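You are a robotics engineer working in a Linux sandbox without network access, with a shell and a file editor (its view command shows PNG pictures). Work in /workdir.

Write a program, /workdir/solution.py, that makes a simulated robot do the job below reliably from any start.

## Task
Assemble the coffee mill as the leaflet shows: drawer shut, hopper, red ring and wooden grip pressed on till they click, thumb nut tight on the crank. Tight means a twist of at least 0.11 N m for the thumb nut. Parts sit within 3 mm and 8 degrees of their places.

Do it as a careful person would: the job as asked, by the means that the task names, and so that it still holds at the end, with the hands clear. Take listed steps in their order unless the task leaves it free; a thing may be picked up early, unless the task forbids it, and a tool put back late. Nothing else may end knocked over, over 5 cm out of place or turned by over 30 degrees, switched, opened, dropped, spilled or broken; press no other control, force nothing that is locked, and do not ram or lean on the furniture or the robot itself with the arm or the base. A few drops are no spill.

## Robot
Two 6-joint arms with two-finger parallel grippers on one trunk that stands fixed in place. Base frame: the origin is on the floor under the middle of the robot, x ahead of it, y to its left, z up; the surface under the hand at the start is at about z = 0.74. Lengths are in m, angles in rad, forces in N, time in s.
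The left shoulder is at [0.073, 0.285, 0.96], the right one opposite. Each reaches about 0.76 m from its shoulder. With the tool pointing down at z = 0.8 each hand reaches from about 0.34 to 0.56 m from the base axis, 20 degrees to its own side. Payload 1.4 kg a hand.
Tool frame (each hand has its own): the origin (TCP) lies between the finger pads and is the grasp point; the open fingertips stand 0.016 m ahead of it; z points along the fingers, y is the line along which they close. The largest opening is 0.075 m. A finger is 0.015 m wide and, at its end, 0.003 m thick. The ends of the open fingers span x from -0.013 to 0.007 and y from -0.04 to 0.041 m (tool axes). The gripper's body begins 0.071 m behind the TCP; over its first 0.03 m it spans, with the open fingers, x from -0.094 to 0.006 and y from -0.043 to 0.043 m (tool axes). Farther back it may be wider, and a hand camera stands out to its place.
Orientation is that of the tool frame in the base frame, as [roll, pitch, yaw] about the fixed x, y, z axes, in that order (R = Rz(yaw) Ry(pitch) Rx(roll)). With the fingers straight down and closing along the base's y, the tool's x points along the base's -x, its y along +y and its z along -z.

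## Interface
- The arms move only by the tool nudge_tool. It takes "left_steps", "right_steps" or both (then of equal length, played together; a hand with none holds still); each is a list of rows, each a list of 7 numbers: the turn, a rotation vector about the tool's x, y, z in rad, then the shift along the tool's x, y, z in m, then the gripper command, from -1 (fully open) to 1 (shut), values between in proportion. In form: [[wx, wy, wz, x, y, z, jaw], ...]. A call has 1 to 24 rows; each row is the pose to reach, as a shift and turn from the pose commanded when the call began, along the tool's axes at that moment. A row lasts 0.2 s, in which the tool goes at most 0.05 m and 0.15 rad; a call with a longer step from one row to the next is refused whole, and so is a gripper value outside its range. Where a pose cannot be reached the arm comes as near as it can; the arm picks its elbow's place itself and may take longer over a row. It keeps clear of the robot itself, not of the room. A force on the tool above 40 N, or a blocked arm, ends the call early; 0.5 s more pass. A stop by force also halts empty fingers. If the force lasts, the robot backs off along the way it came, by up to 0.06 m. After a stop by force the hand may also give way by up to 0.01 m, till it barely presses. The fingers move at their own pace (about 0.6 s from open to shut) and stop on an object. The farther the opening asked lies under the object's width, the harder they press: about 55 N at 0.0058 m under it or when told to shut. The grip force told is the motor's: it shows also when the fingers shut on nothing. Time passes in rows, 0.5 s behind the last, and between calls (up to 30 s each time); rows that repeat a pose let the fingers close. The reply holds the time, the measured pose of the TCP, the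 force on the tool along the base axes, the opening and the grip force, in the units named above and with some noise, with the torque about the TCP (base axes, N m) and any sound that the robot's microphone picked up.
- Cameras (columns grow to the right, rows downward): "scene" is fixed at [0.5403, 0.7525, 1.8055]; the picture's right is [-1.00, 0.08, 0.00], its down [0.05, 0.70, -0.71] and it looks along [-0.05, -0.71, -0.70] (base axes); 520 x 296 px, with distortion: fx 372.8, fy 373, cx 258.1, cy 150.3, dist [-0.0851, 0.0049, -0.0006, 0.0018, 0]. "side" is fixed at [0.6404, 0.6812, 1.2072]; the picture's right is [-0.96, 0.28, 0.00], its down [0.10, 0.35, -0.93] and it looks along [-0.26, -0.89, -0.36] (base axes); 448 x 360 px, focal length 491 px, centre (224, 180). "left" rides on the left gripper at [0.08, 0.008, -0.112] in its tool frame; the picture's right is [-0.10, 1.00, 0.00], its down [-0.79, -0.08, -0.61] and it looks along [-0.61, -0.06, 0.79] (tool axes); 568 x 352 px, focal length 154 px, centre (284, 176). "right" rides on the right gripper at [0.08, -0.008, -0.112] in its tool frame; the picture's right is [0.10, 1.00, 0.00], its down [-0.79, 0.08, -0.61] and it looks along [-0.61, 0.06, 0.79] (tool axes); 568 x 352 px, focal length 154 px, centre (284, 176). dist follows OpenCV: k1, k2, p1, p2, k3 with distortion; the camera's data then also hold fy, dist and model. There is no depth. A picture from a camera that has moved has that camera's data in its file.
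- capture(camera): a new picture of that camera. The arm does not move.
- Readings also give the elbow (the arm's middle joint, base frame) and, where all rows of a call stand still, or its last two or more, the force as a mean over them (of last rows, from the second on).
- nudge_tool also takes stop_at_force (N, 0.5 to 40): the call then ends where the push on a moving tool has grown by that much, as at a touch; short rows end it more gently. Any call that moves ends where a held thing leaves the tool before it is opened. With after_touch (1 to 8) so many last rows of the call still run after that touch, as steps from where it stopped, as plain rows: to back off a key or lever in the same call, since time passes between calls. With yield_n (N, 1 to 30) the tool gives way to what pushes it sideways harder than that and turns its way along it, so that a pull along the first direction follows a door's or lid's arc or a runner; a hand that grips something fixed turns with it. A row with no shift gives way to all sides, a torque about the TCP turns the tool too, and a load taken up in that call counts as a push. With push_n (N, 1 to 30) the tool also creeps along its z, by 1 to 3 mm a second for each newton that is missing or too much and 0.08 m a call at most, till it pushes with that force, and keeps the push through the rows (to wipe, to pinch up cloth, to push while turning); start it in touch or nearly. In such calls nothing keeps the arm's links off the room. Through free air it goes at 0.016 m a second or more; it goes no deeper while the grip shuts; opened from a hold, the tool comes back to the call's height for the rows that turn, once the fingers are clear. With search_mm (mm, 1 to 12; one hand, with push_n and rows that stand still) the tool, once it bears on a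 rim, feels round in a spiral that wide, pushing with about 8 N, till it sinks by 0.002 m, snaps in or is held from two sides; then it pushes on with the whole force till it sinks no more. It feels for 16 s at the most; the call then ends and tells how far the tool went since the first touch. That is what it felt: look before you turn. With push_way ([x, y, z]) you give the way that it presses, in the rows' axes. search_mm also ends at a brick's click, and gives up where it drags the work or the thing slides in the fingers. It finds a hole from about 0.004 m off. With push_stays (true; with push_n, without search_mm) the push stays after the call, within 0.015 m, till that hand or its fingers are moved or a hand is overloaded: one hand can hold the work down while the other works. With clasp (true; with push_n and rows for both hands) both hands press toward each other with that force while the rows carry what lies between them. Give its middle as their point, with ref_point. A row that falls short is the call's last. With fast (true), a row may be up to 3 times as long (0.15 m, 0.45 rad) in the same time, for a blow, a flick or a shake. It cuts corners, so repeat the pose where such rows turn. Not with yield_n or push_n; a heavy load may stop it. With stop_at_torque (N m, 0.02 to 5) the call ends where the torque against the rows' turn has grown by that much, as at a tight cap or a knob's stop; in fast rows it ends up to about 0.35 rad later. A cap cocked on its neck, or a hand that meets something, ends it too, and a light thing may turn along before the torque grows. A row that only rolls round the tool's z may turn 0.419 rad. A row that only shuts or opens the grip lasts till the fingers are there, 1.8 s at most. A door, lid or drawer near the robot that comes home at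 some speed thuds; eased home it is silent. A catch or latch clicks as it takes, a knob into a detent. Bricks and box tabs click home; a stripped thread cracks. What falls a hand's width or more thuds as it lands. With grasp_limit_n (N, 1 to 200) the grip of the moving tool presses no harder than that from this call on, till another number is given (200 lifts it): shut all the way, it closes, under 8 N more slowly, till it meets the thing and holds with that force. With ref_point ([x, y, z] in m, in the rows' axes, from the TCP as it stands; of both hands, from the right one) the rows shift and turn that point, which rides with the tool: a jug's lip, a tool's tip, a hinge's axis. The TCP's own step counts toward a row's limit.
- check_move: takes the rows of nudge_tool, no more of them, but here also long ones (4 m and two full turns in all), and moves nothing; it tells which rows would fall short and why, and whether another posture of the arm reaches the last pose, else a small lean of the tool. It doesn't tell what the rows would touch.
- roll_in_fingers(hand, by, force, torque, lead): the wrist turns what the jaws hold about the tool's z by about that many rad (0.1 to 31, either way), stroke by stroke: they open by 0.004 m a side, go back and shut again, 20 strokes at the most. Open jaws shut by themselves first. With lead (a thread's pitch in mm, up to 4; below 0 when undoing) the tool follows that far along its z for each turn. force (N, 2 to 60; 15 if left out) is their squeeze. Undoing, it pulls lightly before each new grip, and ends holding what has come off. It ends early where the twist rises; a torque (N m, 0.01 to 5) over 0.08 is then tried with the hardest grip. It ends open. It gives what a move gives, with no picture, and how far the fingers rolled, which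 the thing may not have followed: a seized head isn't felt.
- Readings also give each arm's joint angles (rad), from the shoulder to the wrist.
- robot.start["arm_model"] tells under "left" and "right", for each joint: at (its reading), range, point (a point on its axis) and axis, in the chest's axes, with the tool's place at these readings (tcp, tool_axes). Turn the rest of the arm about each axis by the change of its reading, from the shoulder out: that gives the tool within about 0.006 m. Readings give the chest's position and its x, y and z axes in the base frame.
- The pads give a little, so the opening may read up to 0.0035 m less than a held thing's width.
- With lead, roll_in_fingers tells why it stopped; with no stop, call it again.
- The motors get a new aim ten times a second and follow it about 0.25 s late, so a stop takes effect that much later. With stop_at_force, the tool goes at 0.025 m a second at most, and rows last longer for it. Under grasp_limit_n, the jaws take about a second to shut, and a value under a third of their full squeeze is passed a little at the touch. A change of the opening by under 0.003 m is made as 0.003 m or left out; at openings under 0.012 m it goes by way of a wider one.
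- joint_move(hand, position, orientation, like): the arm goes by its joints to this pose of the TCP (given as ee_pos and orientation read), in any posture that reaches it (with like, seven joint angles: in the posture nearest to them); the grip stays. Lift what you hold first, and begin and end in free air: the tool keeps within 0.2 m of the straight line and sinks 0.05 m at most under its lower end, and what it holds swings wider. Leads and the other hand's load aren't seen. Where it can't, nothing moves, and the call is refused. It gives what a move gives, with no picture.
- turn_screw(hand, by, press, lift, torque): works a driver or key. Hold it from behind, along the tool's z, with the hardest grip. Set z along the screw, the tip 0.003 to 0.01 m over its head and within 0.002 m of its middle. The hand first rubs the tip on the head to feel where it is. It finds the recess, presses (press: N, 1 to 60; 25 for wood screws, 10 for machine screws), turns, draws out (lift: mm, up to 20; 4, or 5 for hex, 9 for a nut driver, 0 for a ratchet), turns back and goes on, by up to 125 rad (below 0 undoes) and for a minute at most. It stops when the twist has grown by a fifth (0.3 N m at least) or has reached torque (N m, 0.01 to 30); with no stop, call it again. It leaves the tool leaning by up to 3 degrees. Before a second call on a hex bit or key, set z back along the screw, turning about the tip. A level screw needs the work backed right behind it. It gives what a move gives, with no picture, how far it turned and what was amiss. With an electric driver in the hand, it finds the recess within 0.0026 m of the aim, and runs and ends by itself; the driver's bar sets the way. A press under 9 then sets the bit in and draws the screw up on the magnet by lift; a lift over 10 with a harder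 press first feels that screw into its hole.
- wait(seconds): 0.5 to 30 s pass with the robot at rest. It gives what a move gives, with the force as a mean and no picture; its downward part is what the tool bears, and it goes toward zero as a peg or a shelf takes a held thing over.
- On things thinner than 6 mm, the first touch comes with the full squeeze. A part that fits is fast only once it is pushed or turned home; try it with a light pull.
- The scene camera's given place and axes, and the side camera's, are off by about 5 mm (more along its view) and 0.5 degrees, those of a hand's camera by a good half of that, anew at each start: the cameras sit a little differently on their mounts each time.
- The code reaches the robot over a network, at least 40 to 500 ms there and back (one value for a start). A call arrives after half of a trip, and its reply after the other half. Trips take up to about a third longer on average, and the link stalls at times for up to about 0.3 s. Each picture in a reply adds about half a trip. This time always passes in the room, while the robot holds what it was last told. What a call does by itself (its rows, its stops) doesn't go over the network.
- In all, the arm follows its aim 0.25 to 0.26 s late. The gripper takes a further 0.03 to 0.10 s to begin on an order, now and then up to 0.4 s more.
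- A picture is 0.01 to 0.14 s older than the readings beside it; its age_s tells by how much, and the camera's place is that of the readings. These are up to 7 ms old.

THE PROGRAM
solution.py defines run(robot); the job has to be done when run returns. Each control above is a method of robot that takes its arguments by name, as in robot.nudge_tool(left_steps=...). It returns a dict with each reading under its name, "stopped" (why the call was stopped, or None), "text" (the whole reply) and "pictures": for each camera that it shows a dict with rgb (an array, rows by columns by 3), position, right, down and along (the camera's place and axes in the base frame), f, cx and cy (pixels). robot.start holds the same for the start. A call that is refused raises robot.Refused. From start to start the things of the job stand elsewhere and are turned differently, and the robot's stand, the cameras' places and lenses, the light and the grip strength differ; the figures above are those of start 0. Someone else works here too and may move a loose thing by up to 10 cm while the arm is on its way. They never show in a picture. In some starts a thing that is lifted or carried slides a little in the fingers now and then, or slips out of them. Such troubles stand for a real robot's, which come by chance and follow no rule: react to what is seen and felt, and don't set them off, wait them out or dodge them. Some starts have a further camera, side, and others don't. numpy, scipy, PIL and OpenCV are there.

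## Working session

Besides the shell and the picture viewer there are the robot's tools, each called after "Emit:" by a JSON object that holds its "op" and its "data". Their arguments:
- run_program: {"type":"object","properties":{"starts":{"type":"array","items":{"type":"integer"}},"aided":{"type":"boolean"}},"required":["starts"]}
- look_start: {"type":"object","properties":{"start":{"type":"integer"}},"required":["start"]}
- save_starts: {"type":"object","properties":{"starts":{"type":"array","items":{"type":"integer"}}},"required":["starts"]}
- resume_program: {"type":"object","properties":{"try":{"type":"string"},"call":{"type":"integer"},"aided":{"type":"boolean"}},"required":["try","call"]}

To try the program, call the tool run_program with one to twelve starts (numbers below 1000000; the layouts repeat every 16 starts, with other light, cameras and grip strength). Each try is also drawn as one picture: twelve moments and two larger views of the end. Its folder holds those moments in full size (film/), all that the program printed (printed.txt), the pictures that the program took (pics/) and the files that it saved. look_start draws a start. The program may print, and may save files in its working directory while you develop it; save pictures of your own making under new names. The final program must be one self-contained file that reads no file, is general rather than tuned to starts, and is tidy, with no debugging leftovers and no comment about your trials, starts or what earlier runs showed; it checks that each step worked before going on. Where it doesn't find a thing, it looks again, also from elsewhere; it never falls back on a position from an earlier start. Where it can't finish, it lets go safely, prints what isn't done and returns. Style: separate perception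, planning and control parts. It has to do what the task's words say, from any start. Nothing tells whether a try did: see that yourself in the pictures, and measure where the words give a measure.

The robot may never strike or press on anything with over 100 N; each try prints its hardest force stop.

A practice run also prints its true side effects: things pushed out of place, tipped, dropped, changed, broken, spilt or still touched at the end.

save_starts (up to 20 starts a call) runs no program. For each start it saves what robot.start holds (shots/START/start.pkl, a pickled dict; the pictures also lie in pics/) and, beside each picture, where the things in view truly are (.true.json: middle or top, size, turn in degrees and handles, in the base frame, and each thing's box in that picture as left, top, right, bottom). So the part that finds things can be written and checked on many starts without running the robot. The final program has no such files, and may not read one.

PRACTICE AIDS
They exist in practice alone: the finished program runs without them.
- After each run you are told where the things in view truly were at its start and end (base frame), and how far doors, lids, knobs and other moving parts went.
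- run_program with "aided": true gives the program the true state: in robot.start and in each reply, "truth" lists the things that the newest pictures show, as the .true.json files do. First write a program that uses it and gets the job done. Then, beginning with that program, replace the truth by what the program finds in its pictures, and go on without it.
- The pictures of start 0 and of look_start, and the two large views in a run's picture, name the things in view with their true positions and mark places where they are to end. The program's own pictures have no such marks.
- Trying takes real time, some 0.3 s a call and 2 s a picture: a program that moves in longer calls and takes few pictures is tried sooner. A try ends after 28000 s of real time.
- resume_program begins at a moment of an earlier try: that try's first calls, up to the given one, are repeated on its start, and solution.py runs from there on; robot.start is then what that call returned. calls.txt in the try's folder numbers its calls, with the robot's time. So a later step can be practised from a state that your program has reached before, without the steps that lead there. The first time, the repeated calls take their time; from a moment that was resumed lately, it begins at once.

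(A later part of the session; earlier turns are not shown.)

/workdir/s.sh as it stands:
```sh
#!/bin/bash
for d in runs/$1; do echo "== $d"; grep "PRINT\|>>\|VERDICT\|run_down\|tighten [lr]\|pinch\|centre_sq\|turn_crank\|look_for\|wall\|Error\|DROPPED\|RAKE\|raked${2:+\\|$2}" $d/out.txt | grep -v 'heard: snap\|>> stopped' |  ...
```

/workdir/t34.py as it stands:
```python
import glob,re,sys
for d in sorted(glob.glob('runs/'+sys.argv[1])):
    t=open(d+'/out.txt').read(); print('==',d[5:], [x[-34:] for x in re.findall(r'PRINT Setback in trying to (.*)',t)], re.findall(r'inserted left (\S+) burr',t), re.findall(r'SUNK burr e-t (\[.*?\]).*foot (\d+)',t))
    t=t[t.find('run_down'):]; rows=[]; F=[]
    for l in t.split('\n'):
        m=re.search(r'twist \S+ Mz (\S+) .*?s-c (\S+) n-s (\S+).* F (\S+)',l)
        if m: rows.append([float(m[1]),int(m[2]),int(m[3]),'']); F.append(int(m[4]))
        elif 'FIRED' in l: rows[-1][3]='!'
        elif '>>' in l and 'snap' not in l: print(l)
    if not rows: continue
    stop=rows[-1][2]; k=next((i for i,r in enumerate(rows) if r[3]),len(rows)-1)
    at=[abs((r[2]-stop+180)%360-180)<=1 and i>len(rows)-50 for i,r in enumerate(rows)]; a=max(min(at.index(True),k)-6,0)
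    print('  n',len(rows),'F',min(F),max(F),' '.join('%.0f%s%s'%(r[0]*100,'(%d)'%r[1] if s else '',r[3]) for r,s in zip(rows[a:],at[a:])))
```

```bash
cd /workdir && ls runs | tail -12 && W=130 ./s.sh '040_*' | head -120
```

```text
039_start46
039_start47
040_start40
040_start42
040_start46
040_start47
040_start48
040_start49
040_start50
040_start51
040_start52
040_start53
== runs/040_start40
126 !! fit the burr: the burr isn't where it was
445 pinch right w 24.5 nutz 174 c 89 s-c -1 n-s 123 tilt 9 
463 run_down right w 24.1 nutz 171 c 87 s-c -1 n-s -98 tilt 4 
605 tighten right w 24.1 nutz 170 c 67 s-c -16 n-s -120 tilt 1 
653 pinch right w 47.2 nutz 170 c 67 s-c -15 n-s -121 tilt 1 
688 turn_crank right w 73.1 nutz 170 c 121 s-c -15 n-s -121 tilt 1 
690 The mill is assembled.
690 VERDICT dr -0,-21,10/0/0 bu -1,0,84/-1/0 sh 1,-0,58/-14/1 ho 0,0,84/0/0 ri 1,-0,146/0/1 cr 36,0,159/1/1 nu 1,-0,170/0/1 gr 72,
690 wall 1763 cpu 104
== runs/040_start42
 33 !! stand the box ready: the box isn't where it was
341 pinch right w 24.5 nutz 243 c 73 s-c 0 n-s -136 tilt 9 
374 run_down right w 24.5 nutz 171 c 71 s-c 0 n-s 157 tilt 5 
535 tighten right w 24.0 nutz 170 c 61 s-c -2 n-s 25 tilt 1 
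590 pinch right w 47.0 nutz 170 c 60 s-c -1 n-s 25 tilt 1 
625 turn_crank right w 73.0 nutz 170 c 164 s-c -1 n-s 25 tilt 0 
627 The mill is assembled.
627 VERDICT dr 1,-21,10/0/0 bu 0,0,84/0/0 sh 0,0,58/-1/0 ho 0,0,84/0/0 ri 1,0,146/0/0 cr 34,0,159/0/0 nu 1,0,170/0/0 gr 71,0,170/0
627 wall 1776 cpu 95
== runs/040_start46
445 pinch left w 24.3 nutz 174 c -57 s-c 0 n-s 79 tilt 8 
462 run_down left w 24.1 nutz 171 c -57 s-c -1 n-s -144 tilt 4 
572 tighten left w 23.4 nutz 170 c -74 s-c -2 n-s -104 tilt 0 
624 pinch left w 46.7 nutz 170 c -73 s-c -2 n-s -104 tilt 0 
653 turn_crank left w 72.8 nutz 170 c 150 s-c -2 n-s -104 tilt 1 
654 The mill is assembled.
654 VERDICT dr 0,-21,10/0/0 bu 0,0,84/-1/0 sh 1,1,58/-2/1 ho 0,0,84/0/0 ri 1,-0,146/0/1 cr 35,1,159/0/1 nu 1,-0,170/0/1 gr 71,-1,1
654 wall 1752 cpu 122
== runs/040_start47
 68 !! shut the drawer: stopped in row 5 (left hand): the held thing left the tool
362 !! fit the crank: stopped in row 6 (right hand): the held thing left the tool
455 pinch right w 24.3 nutz 174 c 87 s-c -1 n-s -81 tilt 9 
470 run_down right w 24.3 nutz 171 c 85 s-c 0 n-s -83 tilt 5 
626 tighten right w 24.0 nutz 170 c 65 s-c -1 n-s -133 tilt 1 
686 pinch right w 46.7 nutz 170 c 66 s-c -1 n-s -134 tilt 1 
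723 turn_crank right w 72.6 nutz 170 c 166 s-c -1 n-s -134 tilt 1 
725 The mill is assembled.
725 VERDICT dr 1,-20,10/0/0 bu 0,0,84/0/0 sh 1,0,58/0/1 ho 0,0,84/0/0 ri 1,0,146/0/1 cr 35,1,159/1/1 nu 1,0,170/0/1 gr 71,1,169/0/
725 wall 1814 cpu 108
== runs/040_start48
409 pinch right w 24.5 nutz 174 c 90 s-c 0 n-s 54 tilt 9 
426 run_down right w 24.1 nutz 170 c 88 s-c -1 n-s -145 tilt 4 
526 tighten right w 24.1 nutz 170 c 68 s-c -15 n-s -55 tilt 1 
596 pinch right w 46.9 nutz 170 c 67 s-c -14 n-s -55 tilt 1 
633 turn_crank right w 73.1 nutz 170 c 164 s-c -14 n-s -54 tilt 1 
635 The mill is assembled.
635 VERDICT dr -1,-21,10/0/0 bu -1,-0,84/-1/0 sh 0,-1,58/-15/1 ho 0,0,84/0/0 ri 0,-1,146/0/1 cr 35,-1,159/-1/1 nu 1,-1,170/0/1 gr 
635 wall 1645 cpu 94
== runs/040_start49
370 !! fit the crank: stopped in row 9 (right hand): the held thing left the tool
630 pinch right w 24.6 nutz 174 c 89 s-c 0 n-s 29 tilt 9 
646 run_down right w 24.6 nutz 171 c 85 s-c 0 n-s 39 tilt 4 
792 tighten right w 24.2 nutz 170 c 68 s-c -2 n-s -17 tilt 1 
852 pinch right w 46.8 nutz 170 c 68 s-c -1 n-s -18 tilt 0 
880 turn_crank right w 72.9 nutz 170 c 46 s-c -2 n-s -17 tilt 0 
882 The mill is assembled.
882 VERDICT dr 1,-21,10/0/0 bu 1,-1,84/0/0 sh 1,-1,58/-1/0 ho 0,0,84/0/0 ri 1,-1,146/0/0 cr 35,1,160/1/0 nu 1,-0,170/0/0 gr 71,1,1
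882 wall 2044 cpu 206
== runs/040_start50
 58 !! shut the drawer: the drawer isn't where it was
413 pinch right w 24.0 nutz 174 c 86 s-c 0 n-s 125 tilt 10 
431 run_down right w 24.0 nutz 170 c 84 s-c -1 n-s -79 tilt 2 
508 tighten right w 24.0 nutz 170 c 66 s-c -13 n-s 125 tilt 1 
528 !! put the grip on: no free path for the right arm
569 pinch right w 46.4 nutz 170 c 66 s-c -14 n-s 126 tilt 0 
595 turn_crank right w 72.4 nutz 170 c 15 s-c -14 n-s 126 tilt 1 
597 The mill is assembled.
597 VERDICT dr 1,-20,10/0/0 bu 0,0,84/0/0 sh 0,0,58/-14/1 ho 0,0,84/0/0 ri 0,0,146/0/1 cr 35,-0,159/0/1 nu 1,-0,170/0/1 gr 70,-0,1
597 wall 1640 cpu 102
== runs/040_start51
125 !! fit the burr: stopped in row 5 (left hand): the held thing left the tool
227 !! fit the hopper: the fingers didn't get the hopper
509 pinch right w 24.4 nutz 174 c 90 s-c 0 n-s -25 tilt 9 
527 run_down right w 24.1 nutz 171 c 87 s-c 0 n-s 117 tilt 4 
644 tighten right w 23.9 nutz 170 c 67 s-c -1 n-s 137 tilt 1 
687 pinch right w 46.8 nutz 170 c 67 s-c -1 n-s 137 tilt 0 
716 turn_crank right w 72.7 nutz 170 c 45 s-c -1 n-s 137 tilt 0 
718 The mill is assembled.
718 VERDICT dr 1,-21,10/0/0 bu 0,0,84/0/0 sh 1,-1,58/-1/0 ho 0,0,84/0/0 ri 1,-1,146/0/0 cr 35,1,159/0/0 nu 1,0,170/0/0 gr 71,0,170
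718 wall 1741 cpu 130
== runs/040_start52
109 !! fit the burr: the burr is turned in the fingers
373 !! fit the crank: the crank doesn't go home
679 Not done: fit the crank, tighten the nut, put the grip on, press the grip home, point the crank
679 VERDICT dr 0,-20,10/0/0 bu 0,0,84/-1/0 sh 0,0,58/16/0 ho 0,0,84/0/0 ri 0,0,146/0/0 cr -57,210,0/34/0 nu -438,352,0/0/0 gr -110
679 wall 1967 cpu 109
== runs/040_start53
225 !! fit the hopper: the hopper isn't as it was
444 pinch right w 24.4 nutz 174 c 89 s-c 0 n-s 177 tilt 9 
461 run_down right w 24.7 nutz 171 c 85 s-c 0 n-s -30 tilt 4 
612 tighten right w 24.2 nutz 170 c 67 s-c -1 n-s -54 tilt 1 
641 !! put the grip on: the crank has turned away
649 look_for_crank right w 74.9 nutz 170 c 67 s-c -2 n-s -53 tilt 1 
683 pinch right w 46.8 nutz 170 c 67 s-c -2 n-s -53 tilt 0 
717 !! point the crank: the crank can't be made out
724 !! point the crank: the crank has turned away
732 look_for_crank right w 72.8 nutz 170 c 165 s-c -2 n-s -53 tilt 1 
744 !! point the crank: the crank can't be made out
750 !! point the crank: the crank has turned away
758 look_for_crank right w 72.8 nutz 170 c 165 s-c -2 n-s -53 tilt 1 
768 !! point the crank: the crank can't be made out
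774 !! point the crank: the crank has turned away
782 look_for_crank right w 72.8 nutz 170 c 165 s-c -2 n-s -53 tilt 1 
792 !! point the crank: the crank can't be made out
798 !! point the crank: the crank has turned away
804 look_for_crank right w 72.8 nutz 170 c 165 s-c -2 n-s -53 tilt 1 
815 !! point the crank: the crank can't be made out
822 !! point the crank: the crank has turned away
827 look_for_crank right w 72.8 nutz 170 c 165 s-c -2 n-s -53 tilt 1 
835 !! point the crank: the crank can't be made out
841 !! point the crank: the crank has turned away
843 Not done: point the crank
843 VERDICT dr -1,-21,10/0/0 bu -1,-0,84/-1/0 sh 0,0,58/-2/1 ho 0,0,84/0/0 ri 1,0,146/0/1 cr 35,0,159/0/1 nu 1,0,170/0/1 gr 70,0,1
843 wall 2030 cpu 162
```

```bash
cd /workdir && python t34.py '040_*' | cut -c1-400; python t27.py '040_*' | cut -c1-250
```

```text
== 040_start40 [" burr: the burr isn't where it was"] ['-1.3'] []
  n 123 F 6 10 10 14 12 10 8 10 12(-1) 21(-1) 17(-1) 13(-1) 26(-2) 26(-2) 28(-2) 27(-2) 25(-3) 29(-3) 29(-3) 28(-4) 28(-3) 31(-4) 35(-4) 37(-5) 34(-6)! 37(-6) 36(-7) 39(-8) 37(-10) 37(-12) 37(-13) 40(-14) 41(-16)
== 040_start42 [" ready: the box isn't where it was"] ['-1.0'] []
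  n 141 F 6 10 13 18 22 17 22 24 25(0) 26(0) 41(0) 39(0)! 44(-1) 44(-1) 50(0) 55(0) 46(0) 51(-1) 58(-1) 59(-1)
== 040_start46 [] ['-1.2'] []
  n 97 F 7 12 15 14 24 23 25 26 32(-1) 35(-1) 37(-1) 44(-1)! 46(-1) 40(-1) 45(-1) 44(-2) 33(-2) 37(-2) 38(-2) 48(-2)
== 040_start47 ['anded pose is now the measured one', 'anded pose is now the measured one'] ['-1.3'] []
  n 137 F 6 10 13 16 16 17 20 26 24(0) 27(0) 25(0) 26(0) 25(0) 29(-1) 37(0) 34(0) 37(-1)! 43(-1) 37(0) 40(0) 41(-1) 43(-1) 37(0) 37(-1) 33(-1)
== 040_start48 [] ['-0.9'] []
  n 89 F 6 10 10 10 8 12 12 12 21(-1) 20(-1) 23(-1) 25(-2) 30(-2) 31(-2) 29(-3) 31(-2) 35(-3) 36(-4) 35(-4)! 39(-6) 38(-8) 37(-10) 36(-11) 43(-13) 33(-13) 36(-14) 37(-15)
== 040_start49 ['anded pose is now the measured one'] ['-1.0'] []
  n 127 F 6 10 15 23 16 19 17 17 23(0) 20(0) 26(0) 32(-1) 29(0) 33(0) 30(-1) 36(0) 40(-1)! 36(-1) 43(-1) 41(-1) 42(0) 50(0) 46(-1) 46(-1) 53(-2)
== 040_start50 ["wer: the drawer isn't where it was", 'on: no free path for the right arm'] ['-0.3'] []
  n 64 F 6 9 9 9 12 14 16 14 12(-1) 24(-1) 22(-2) 24(-2) 21(-2) 27(-3) 32(-3) 26(-3) 32(-4) 31(-4) 28(-4) 27(-5) 32(-6) 32(-6) 38(-7)! 35(-8) 37(-9) 36(-11) 32(-12) 39(-14) 8(-14) 23(-14) 24(-14)
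== 040_start51 ['anded pose is now the measured one', " the fingers didn't get the hopper"] ['-0.8'] []
  n 105 F 6 10 12 14 17 22 24 24 20(0) 25(0) 28(0) 27(0) 29(0) 38(0) 37(0) 34(0)! 36(0) 42(-1) 42(-1) 43(0) 44(-1) 45(0) 49(-1) 47(-1)
== 040_start52 [' the burr is turned in the fingers', ' the burr is turned in the fingers', "e crank: the crank doesn't go home", "e crank: the crank doesn't go home", "e crank: the crank doesn't go home", "e crank: the crank doesn't go home", "e crank: the crank doesn't go home", "e crank: the crank doesn't go home", "e crank: the crank doesn't go home", "e crank: the crank doesn't go home", "e c
== 040_start53 ["hopper: the hopper isn't as it was", 'grip on: the crank has turned away', "crank: the crank can't be made out", 'e crank: the crank has turned away', "crank: the crank can't be made out", 'e crank: the crank has turned away', "crank: the crank can't be made out", 'e crank: the crank has turned away', "crank: the crank can't be made out", 'e crank: the crank has turned away', "cra
  n 131 F 6 10 25 16 21 18 13 17 20(0) 18(0) 27(-1) 27(0) 31(0) 30(0) 32(0) 34(-1) 36(0) 41(0)! 36(-1) 40(-1) 41(-1) 43(-1) 48(-1) 43(-1) 42(-1) 40(-2)
040_start40  ns0 239 stop th 2159 ns 240 (60) end th 2160 s-c -16/-15 z0 174.64-174.58 194.01-193.99 184.30-184.30 zstop 170.01
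040_start42  ns0  25 stop th 2160 ns  25 (25) end th 2160 s-c  -2/ -1 z0 174.65-174.64 193.97-193.82 184.30-184.29 zstop 169.98
040_start46  ns0 257 stop th 2161 ns 256 (76) end th 2161 s-c  -2/ -2 z0 174.60-174.59 194.00-193.90 184.30-184.29 zstop 169.98
040_start47  ns0 226 stop th 2159 ns 227 (47) end th 2160 s-c  -1/ -1 z0 174.64-174.65 193.97-193.98 184.30-184.38 zstop 170.02
040_start48  ns0 305 stop th 2160 ns 305 (35) end th 2159 s-c -15/-14 z0 174.52-174.70 193.98-193.99 184.30-184.30 zstop 170.00
040_start49  ns0 343 stop th 2160 ns 343 (73) end th 2160 s-c  -2/ -2 z0 174.66-174.59 194.02-194.03 184.30-184.38 zstop 170.03
040_start50  ns0 126 stop th 2161 ns 125 (35) end th 2160 s-c -13/-14 z0 174.69-174.69 193.98-193.84 184.30-184.30 zstop 170.00
040_start51  ns0 137 stop th 2160 ns 137 (47) end th 2160 s-c  -1/ -1 z0 174.72-174.64 193.97-193.86 184.30-184.26 zstop 169.99
040_start53  ns0 306 stop th 2160 ns 306 (36) end th 2159 s-c  -1/ -2 z0 174.64-174.62 193.99-193.96 184.30-184.45 zstop 170.03
```

```bash
cd /workdir && cat src/h_assembly.py
```

```text
# ======================================================================================
# Assembly
# ======================================================================================

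# Where a part ends on its base (mm), the turns (degrees) in which it fits, the heights above
# its seat (mm) at which it is brought into line, and whether it is pressed on till it clicks.
Seat = namedtuple("Seat", "base point turns stops clicks")
SEATS = {
    "burr": Seat("box", (0, 0, 84.4), ALONG_X, (17,), False),
    "shaft": Seat("box", (0, 0, 58), ALL_ROUND[::2], (54, 32), False),
    "hopper": Seat("box", (0, 0, 84.4), ALONG_X, (108, 60), True),
    "ring": Seat("shaft", (0, 0, 88), ALL_ROUND, (42,), True),
    "crank": Seat("shaft", (0, 0, 101.5), ALONG_X + ALONG_Y, (27,), False),
    "nut": Seat("shaft", (0, 0, 111.5), ALL_ROUND, (16.5,), False),
    "grip": Seat("crank", (CRANK_LENGTH, 0, 10.1), ALL_ROUND, (19,), True),
}
DRAWER_HOME, DRAWER_KNOB = np.array([0, -20.5, 9.8]) * MM, np.array([0, -65, 30]) * MM
THREAD_START, THREAD_PITCH, STROKE = 5.5 * MM, 0.8 * MM, 210 * DEG
TIGHT, RUNNING_TWIST, RUBBING_TWIST = 0.11, 0.13, 0.22
CRANK_AND_PIN, CRANK_AND_GRIP = 23.5 * MM, 46.5 * MM
DROOPS = np.array([0, 5, 10]) * DEG


def is_tight(twists):
    """Whether the wrist's readings have leapt by well over the twist asked, or lie that far over mere rubbing."""
    leap = np.mean(twists[-2:]) - np.mean(twists[-5:-3])
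    excess = np.array(twists[-10:]) - RUBBING_TWIST
    return leap > 1.5 * TIGHT or excess[-3:].mean() > 1.2 * TIGHT or excess.mean() > 0.7 * TIGHT


class Wrench:
    """Work on the shaft: one hand turns it by the nut from above, the other lies flat and holds the crank."""

    def __init__(self, handler, crank_disturbed):
        self.handler, self.world, self.planner = handler, handler.world, handler.planner
        if crank_disturbed:
            self.look_for_crank()
        hub = self.hub()
        pin_height = np.clip((self.crank_end(18 * MM) - hub)[2], 6 * MM, 12 * MM)
        for hand in HANDS[::-1]:
            self.backstop = self.planner.backstop(OTHER[hand], hub + pin_height * UP)
            if self.backstop is not None and self.planner.reaches_over(hand, hub + 55 * MM * UP):
                break
        else:
            raise NoWay("the nut's place is out of reach")
        self.arm, self.other = handler.arms[hand], handler.arms[OTHER[hand]]
        self.first = bearing(hand, hub) + STROKE / 2
        self.heading, self.height, self.has_crank = self.first, 0.0, False

    def hub(self):
        return apply(self.world.pose("shaft"), np.array(SEATS["crank"].point) * MM)

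    def axis(self, height):
        """The point of the shaft's axis that far above the nut's seat."""
        return apply(self.world.pose("shaft"), np.array(SEATS["nut"].point) * MM) + height * UP

    def crank_end(self, height):
        return apply(self.world.pose("crank"), [CRANK_LENGTH * MM, 0, height])

    def crank_is_at_hand(self):
        return norm((self.crank_end(0) - self.backstop[:3, 3])[:2]) < 45 * MM

    def tools(self, headings):
        return pose(tool_axes(headings, 0.0), self.axis(self.height + 19 * MM))

    def come_to(self, arm, opening, target, before, name="box"):
        """Brings a hand to a pose at a part of the mill, with a look from the pose before it."""
        self.handler.travel(arm, arm.joints_for(before), opening)
        arm.settle(before, 2 * MM, 1)
        on_part = inv(self.world.pose(name)) @ target
        self.handler.look(*HANDS)
        if self.handler.lookout.matches.get("crank", 1) < HARDLY_SEEN:
            raise Setback("the crank has turned away")
        target = self.world.pose(name) @ on_part
        arm.slide(target, 5 * MM)
        if arm.settle(target, MM, 1) > 6 * MM:
            raise Setback("something is in the %s hand's way" % arm.hand)
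        arm.settle(target, MM, 3)

    def block(self):
        """Lays the flat hand across the crank's way, or takes hold of the crank if it is there already."""
        if self.crank_is_at_hand():
            return self.take_crank()
        self.come_to(self.other, NEARLY_SHUT, self.backstop, raised(self.backstop, LIFT))

    def come_to_nut(self):
        self.heading = self.first
        self.come_to(self.arm, 44 * MM, self.tools(self.first), raised(self.tools(self.first), LIFT))

    def twist(self):
        """The clockwise twist (N m) that the turning wrist reads, with its own friction."""
        return self.world.readings[self.arm.hand + "_wrist_torque"][2]

    def turn_to(self, heading, force=0 * UP):
        arm, fast = self.arm, abs(heading - self.heading) > 3
        headings = np.linspace(self.heading, heading, int(abs(heading - self.heading) / (0.31 if fast else 0.1)) + 3)
        self.heading = heading
        arm.play([arm.aim, *arm.leading_aims(self.tools(headings[1:]), force)], fast)

    def regrip(self, tolerance=1.2 * MM):
        self.arm.set_jaw(36 * MM)
        self.turn_to(self.first)
        self.arm.settle(self.tools(self.first), tolerance, 2)

    def stroke(self, squeeze, force=0 * UP):
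        """A long turn with fingers that slip if the nut sticks; tells the twist at its end."""
        self.arm.set_jaw(0, squeeze)
        self.turn_to(self.first - STROKE, force)
        twist = self.twist()
        self.height = max(self.height - THREAD_PITCH * STROKE / (2 * np.pi), 0)
        self.regrip(2.5 * MM)
        return twist

    def pinch(self, thickness, squeeze, keep_clear=()):
        """Takes the crank's end between the flat fingers."""
        opening = min(thickness + 28 * MM, FULL_OPENING)
        target = self.planner.pinch(self.other.hand, self.crank_end(thickness / 2), opening, keep_clear)
        self.world.loosen("crank", spread(0, 0, 0, 2))
        self.come_to(self.other, opening, target, target @ BACK_OFF, "crank")
        self.other.set_jaw(0, squeeze)
        self.other.play([self.other.aim] * 8)
        if abs(self.other.opening - thickness) > 6 * MM:
            raise Setback("the fingers didn't get the crank's end")

    def take_crank(self):
        turning = raised(self.tools(self.first - np.linspace(0, STROKE, 10)), (self.crank_end(0) - self.hub())[2])
        sweep = [piece for q in self.arm.joints_for(turning) for piece in self.world.arm_shapes(self.arm.hand, q, 36 * MM)]
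        self.pinch(CRANK_AND_PIN, 20, sweep)
        self.has_crank = True

    def catch_crank(self):
        """The turning nut drags the crank round to the flat hand, which then takes hold of it."""
        for _ in range(7):
            self.find_crank(DROOPS)
            if self.crank_is_at_hand():
                self.other.slide(self.other.tool @ BACK_OFF)
                return self.take_crank()
            self.stroke(8)
        raise Setback("the crank doesn't come round to the hand")

    def run_down(self):
        """Screws the nut down till it has lifted the drooping crank nearly level."""
        self.other.push(self.other.q, -UP)
        for _ in range(12):
            nearly_level = self.other.tool[2, 3] > self.hub()[2] + CRANK_AND_PIN / 2 - 6.3 * MM
            if nearly_level or self.stroke(20) > RUBBING_TWIST:
                return

    def lean(self, force):
        """Bears down on the crank's end, toward the shaft's foot, so that the shaft doesn't prise the hopper off."""
        way = self.world.pose("shaft")[:3, 3] - self.other.tool[:3, 3]
        self.other.push(self.other.q, force * way / -way[2])

    def tighten(self):
        """Short turns with the full grip. The square has play in the crank; leaning binds it, so that it stays straight."""
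        out = unit((self.other.tool[:3, 3] - self.hub()) * [1, 1, 0])
        counterforce, twists = 3 * np.cross(out, UP) - 4 * UP, [RUNNING_TWIST] * 5
        for _ in range(6):
            self.arm.open_to(0)
            self.lean(9.5)
            while not is_tight(twists):
                step, needed = (2, 2) if max(twists[-2:]) > RUNNING_TWIST + 0.05 else (4, 15)
                if self.heading < self.first - STROKE + needed * DEG:
                    break
                self.turn_to(self.heading - step * DEG, counterforce)
                twists.append(self.twist())
                if self.other.opening < CRANK_AND_PIN / 3:
                    raise Setback("the crank has left the hand")
            self.arm.bear(0)
            self.lean(4)
            self.arm.open_to(44 * MM)
            if is_tight(twists):
                return
            self.regrip()
        raise Setback("the nut doesn't get tight")

    def let_go_of_crank(self):
        self.other.bear(0)
        self.other.open_to(self.other.opening + 26 * MM)
        self.other.slide(self.other.tool @ BACK_OFF)

    def find_crank(self, droops=(0,)):
        """The crank's direction, wherever it has been turned to."""
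        world, finder = self.world, self.handler.lookout.finder
        world.forget("crank")
        world.loosen("box", spread(3, 0, 0, 2))
        try:
            views = self.handler.look(*HANDS)
        finally:
            world.put("crank", shift(self.hub()), np.ones(6), world.things["box"])
        places = [finder.best_turn("crank", views, np.arange(0, 360, 5) * DEG, droop=droop) for droop in droops]
        place = places[finder.outline_scores("crank", views, places).argmax()]
        world.put("crank", place, spread(0.5, 0.5, len(droops), 4), world.things["box"])
        if world.follow(views).get("crank", 0) < WELL_SEEN:
            raise Setback("the crank can't be made out")
        return yaw_of(world.pose("crank"))

    def look_for_crank(self):
        """Finds the crank from a fresh viewpoint."""
        handler = self.handler
        arm = self.planner.random.choice(handler.free_arms())
        handler.park(handler.arms[OTHER[arm.hand]])
        handler.travel(arm, self.planner.viewpoint(arm.hand, self.hub(), self.world.group("box"), 0.7), FULL_OPENING)
        self.find_crank(DROOPS)

    def turn_crank(self, direction):
        """Turns shaft and crank clockwise by the nut, till the crank points that way."""
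        self.handler.park(self.other)
        self.come_to_nut()
        for _ in range(7):
            turn = (self.find_crank() - direction() + 2.5 * DEG) % (2 * np.pi) - 2.5 * DEG
            if turn < 2.5 * DEG:
                return self.arm.slide(raised(self.arm.tool, LIFT))
            self.regrip()
            self.arm.set_jaw(0, 16)
            self.turn_to(self.first - min(turn if turn < 20 * DEG else turn - 6 * DEG, 170 * DEG))
            self.arm.open_to(44 * MM)
        raise Setback("the crank doesn't point the right way")


class Assembly:
    """The steps of the leaflet. Each checks its result, and can be begun again after a setback."""

    def __init__(self, handler):
        self.handler, self.world, self.planner = handler, handler.world, handler.planner
        self.site = self.wrench = None
        self.grip_clicked = False

    def steps(self):
        """What is to be done, the part that it needs, and how."""
        fits = [("fit the " + name, name, functools.partial(self.fit, name)) for name in ("burr", "shaft", "hopper", "ring", "crank")]
        return [("stand the box ready", "box", self.stand_box), ("shut the drawer", "drawer", self.fit_drawer), *fits,
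                ("tighten the nut", "nut", self.fit_nut), ("put the grip on", "grip", self.fit_grip),
                ("press the grip home", "box", self.press_grip), ("point the crank", "box", self.point_crank)]

    def stand_box(self):
        """Stands the box where both hands reach over it."""
        for _ in range(8):
            if self.site is not None and norm(difference(self.world.pose("box"), self.site) * [1, 1, 1, 0, 0, 0.1]) < 0.025:
                return
            plan, in_way = self.planner.site()
            if in_way and not self.world.holder("box"):
                name = self.handler.held.name if self.handler.held else in_way[0]
                self.handler.move(name, self.planner.stopover(name, None, [(room, plan.goal) for room in rooms_against(name)]))
            else:
                if self.handler.held and not self.world.holder("box"):
                    self.handler.put_away()
                self.handler.move("box", plan)
                self.site = plan.goal
        raise Setback("no room for the box")

    def offset(self, name, base, point):
        """Where a part is from a point of its base, along the base's axes."""
        return (inv(self.world.pose(base)) @ self.world.pose(name))[:3, 3] - point

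    def fit_drawer(self):
        if "drawer" not in self.world.group("box"):
            self.stand_box()
            self.start_drawer()
        self.shut_drawer()

    def start_drawer(self):
        handler, world = self.handler, self.world

        def place(out, above=0.0):
            nose_down = rot_x(-0.015 if out > 85 * MM else 0)
            return world.pose("box") @ pose(nose_down, DRAWER_HOME + [0, -out, above])

        handler.fetch("drawer", (world.pose("box") @ DRAWER_MOUTH)[None], LIFT)
        arm = handler.held.arm
        handler.carry(place(114 * MM, 15 * MM))
        handler.align(lambda: place(109 * MM, 6 * MM), 3 * MM)
        handler.align(lambda: place(98.5 * MM, 5 * MM), MM)
        arm.slide(handler.tool_for(place(95.5 * MM, -MM)), 2 * MM)
        force, swing = world.pose("box")[:3, 1] - UP, np.array([2 * MM, 0, 0, 0, 0.03, 0.01])
        for squeeze in (FULL_SQUEEZE, GENTLE_SQUEEZE):
            arm.set_jaw(0, squeeze)
            if handler.insert(place, 46 * MM, force, swing, (0, 59 * MM, 0)) < 55 * MM:
                break
        else:
            arm.open_to(0)
            arm.slide(handler.tool_for(place(112 * MM, 2 * MM)), 3 * MM)
            raise Setback("the drawer sticks")
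        arm.bear(0)
        handler.release(world.pose("drawer"), spread(1.5, 3, 3, 2), "box")

    def shut_drawer(self):
        handler, world = self.handler, self.world
        hand, R = self.planner.poke(world.pose("box"), apply(world.pose("box"), DRAWER_HOME + DRAWER_KNOB))
        arm = handler.arms[hand]

        def at_knob(out, above=0.0):
            return pose(R, apply(world.pose("box"), DRAWER_HOME + DRAWER_KNOB + [0, -out, above]))

        handler.park(handler.arms[OTHER[hand]])
        arm.open_to(0)
        for force in (4, 7, 10):
            before = 14 * MM - self.offset("drawer", "box", DRAWER_HOME)[1]
            handler.travel(arm, arm.joints_for(at_knob(before, 45 * MM)))
            arm.slide(at_knob(before))
            arm.settle(at_knob(before), 1.5 * MM)
            arm.slide(at_knob(8 * MM), 4 * MM)
            arm.slide(at_knob(0), MM)
            arm.push(arm.joints_for(at_knob(0)), force * world.pose("box")[:3, 1])
            pushed = world.pose("box") @ shift((inv(world.pose("box")) @ arm.tool)[1, 3] * np.eye(3)[1])
            arm.slide(at_knob(25 * MM, 5 * MM))
            arm.slide(at_knob(25 * MM, 50 * MM))
            world.loosen("box", spread(1.5, 0, 0, 1))
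            world.put("drawer", pushed @ shift([0, -DRAWER_KNOB[1], DRAWER_HOME[2]]), spread(1.5, 0.5, 0.5, 0.5),
                      world.things["box"])
            handler.look(*HANDS)
            if self.offset("drawer", "box", DRAWER_HOME)[1] > -1.5 * MM:
                return
        raise Setback("the drawer isn't shut")

    def seat_poses(self, name):
        seat = SEATS[name]
        return pose(rot_z(np.array(seat.turns) * DEG), np.array(seat.point) * MM)

    def fit(self, name):
        if name not in self.world.group("box"):
            self.put_on(name)
        self.check_seated(name)

    def put_on(self, name):
        handler, world, seat = self.handler, self.world, SEATS[name]
        mill, stops = world.group("box"), np.array(seat.stops) * MM
        if name == "burr":
            self.stand_box()
        choices = self.seat_poses(name)
        home = choices[handler.fetch(name, world.pose(seat.base) @ choices, stops[0] + 14 * MM, mill)]
        arm = handler.held.arm

        def place(height):
            T = world.pose(seat.base) @ raised(home, height)
            if name == "hopper" and height > 20 * MM:
                T[:2, 3] = apply(world.pose("shaft"), [0, 0, 0.12])[:2]
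            return T

        handler.carry(place(stops[0] + 14 * MM))
        meeting = apply(place(stops[-1]), [0, 0, 30 * MM if name in ("hopper", "shaft") else 0])
        handler.watch(meeting, [name, *mill], [place(height) for height in (0, 0.05, 0.1)])
        if name in TWO_ENDED and handler.lookout.mend_spin(name, handler.check_hold(OTHER[arm.hand]), 2):
            raise Setback("the %s is turned in the fingers" % name)
        for height in stops[:-1]:
            handler.align(functools.partial(place, height), 2 * MM, OTHER[arm.hand])
            arm.slide(handler.tool_for(place(stops[-1] + 2 * MM)), 5 * MM)
        handler.align(functools.partial(place, stops[-1]), 0.6 * MM, OTHER[arm.hand])
        if name == "grip" and handler.lookout.matches.get("crank", 0) < WELL_SEEN:
            raise Setback("the crank has turned away")
        arm.heard = ""
        swing = np.array([2.5 * MM, 2.5 * MM, 0, 0, 0, 0.18 if name == "crank" else 0.025])
        left = handler.insert(place, (1.5 if seat.clicks else 0.5) * MM, -1.5 * UP, swing)
        if name == "burr" and 2.5 * MM < left < 8 * MM:
            handler.let_sink()
            left = handler.insert(place, 0.5 * MM, -1.5 * UP, swing)
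        if left > (5 if seat.clicks else 2.5) * MM or seat.clicks and name != "grip" and not arm.press_home():
            arm.slide(handler.tool_for(place(stops[0])), 4 * MM)
            raise Setback("the %s doesn't go home" % name)
        arm.bear(0)
        self.grip_clicked = name == "grip" and "snap" in arm.heard
        turned = difference(world.pose(name), place(0)) * [0, 0, 0, 0, 0, 1]
        sigma = spread(0.5, 0.7, 5 if name == "crank" else 0.7, 2)
        handler.release(twisted(place(0), turned), sigma, "crank" if name == "grip" else "box", 50 * MM)

    def check_seated(self, name):
        self.world.loosen("box", spread(0.5, 0, 0, 0.3))
        self.handler.look(*HANDS)
        if self.handler.lookout.matches.get(name, 1) < 0.3:
            self.handler.write_off(name)
            raise Setback("the %s isn't on its seat" % name)

    def fit_nut(self):
        handler, world = self.handler, self.world
        self.wrench = wrench = Wrench(handler, self.wrench is not None)
        if "nut" in world.group("box"):
            handler.park(wrench.arm)
            wrench.height = np.clip((world.pose("nut")[:3, 3] - wrench.axis(0))[2], 0, THREAD_START)
            wrench.block()
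            wrench.come_to_nut()
        else:
            self.start_nut()
        if not wrench.has_crank:
            wrench.catch_crank()
        wrench.run_down()
        wrench.tighten()
        wrench.let_go_of_crank()
        world.put("nut", shift(wrench.axis(0)), spread(0.4, 1.5, 0.5, 1), world.things["box"])
        wrench.find_crank()
        if self.offset("nut", "shaft", np.array(SEATS["nut"].point) * MM)[2] > 2.5 * MM:
            raise Setback("the nut isn't down")
        for arm in (wrench.arm, wrench.other):
            arm.slide(raised(arm.tool, LIFT))

    def start_nut(self):
        handler, world, wrench = self.handler, self.world, self.wrench
        handler.fetch("nut", world.pose("shaft") @ self.seat_poses("nut"), 28 * MM, world.group("box"), [wrench.arm.hand])

        def place(height):
            T = shift(wrench.axis(height))
            return T @ pose(rot_z(wrench.first + np.pi - yaw_of(handler.tool_for(T))))

        handler.park(wrench.arm)
        wrench.block()
        handler.carry(place(28 * MM))
        handler.align(functools.partial(place, SEATS["nut"].stops[0] * MM), 0.6 * MM, wrench.other.hand)
        swing = np.array([1.5 * MM, 1.5 * MM, 0, 0, 0, 0])
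        if handler.insert(place, THREAD_START + 0.5 * MM, -UP, swing) > THREAD_START + 2.5 * MM:
            raise Setback("the nut doesn't go over the shaft's end")
        world.put("nut", world.pose("nut"), spread(0.3, 3, 0.3, 1), world.things["box"])
        handler.held, wrench.arm.load, wrench.height = None, 0.0, THREAD_START
        wrench.stroke(8, -1.5 * UP)
        wrench.stroke(8)

    def keep_track_of_crank(self):
        if self.handler.lookout.matches.get("crank", 1) < WELL_SEEN:
            self.wrench.look_for_crank()

    def fit_grip(self):
        self.keep_track_of_crank()
        if "grip" not in self.world.group("box"):
            self.world.loosen("crank", spread(0, 0, 0, 5))
            self.put_on("grip")
        self.world.loosen("crank", spread(0, 0, 0, 3))
        self.check_seated("grip")

    def press_grip(self):
        """Squeezes the wooden grip and the crank's end together, so that nothing levers on the shaft."""
        wrench = self.wrench
        self.keep_track_of_crank()
        if not wrench.crank_is_at_hand():
            wrench.turn_crank(lambda: np.arctan2(*(wrench.backstop[:3, 3] - wrench.hub())[1::-1]))
        self.handler.park(wrench.arm)
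        wrench.other.heard = ""
        try:
            wrench.pinch(CRANK_AND_GRIP, 40)
        finally:
            self.grip_clicked |= "snap" in wrench.other.heard
        if not self.grip_clicked:
            raise Setback("the grip hasn't clicked")
        wrench.let_go_of_crank()

    def point_crank(self):
        """The leaflet shows the crank along the box's x."""
        self.keep_track_of_crank()
        self.wrench.turn_crank(lambda: yaw_of(self.world.pose("box")))


ATTEMPTS = 12


def attempt(handler, task, part, step, troubles):
    """Tries one step till it has worked; tells whether it has."""
    for count in range(ATTEMPTS):
        try:
            if count:
                handler.recover()
            handler.find_missing()
            if not handler.world.known >= {part, "box"}:
                raise Setback("not found: " + ", ".join(handler.world.missing()))
            step()
            return True
        except troubles as trouble:
            print("Setback in trying to %s: %s" % (task, trouble))
    return False


def let_go(handler, troubles):
    """Sets down what is held and takes the hands away."""
    for count in range(3):
        with contextlib.suppress(*troubles):
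            if count or handler.held:
                handler.recover()
            if handler.held:
                handler.put_away()
            for arm in handler.arms.values():
                handler.park(arm)
            return


def run(robot):
    troubles = (Setback, robot.Refused)
    handler = Handler(robot)
    to_do = Assembly(handler).steps()
    handler.take_stock()
    while to_do and attempt(handler, *to_do[0], troubles):
        del to_do[0]
    let_go(handler, troubles)
    print("Not done: " + ", ".join(task for task, _, _ in to_do) if to_do else "The mill is assembled.")
```

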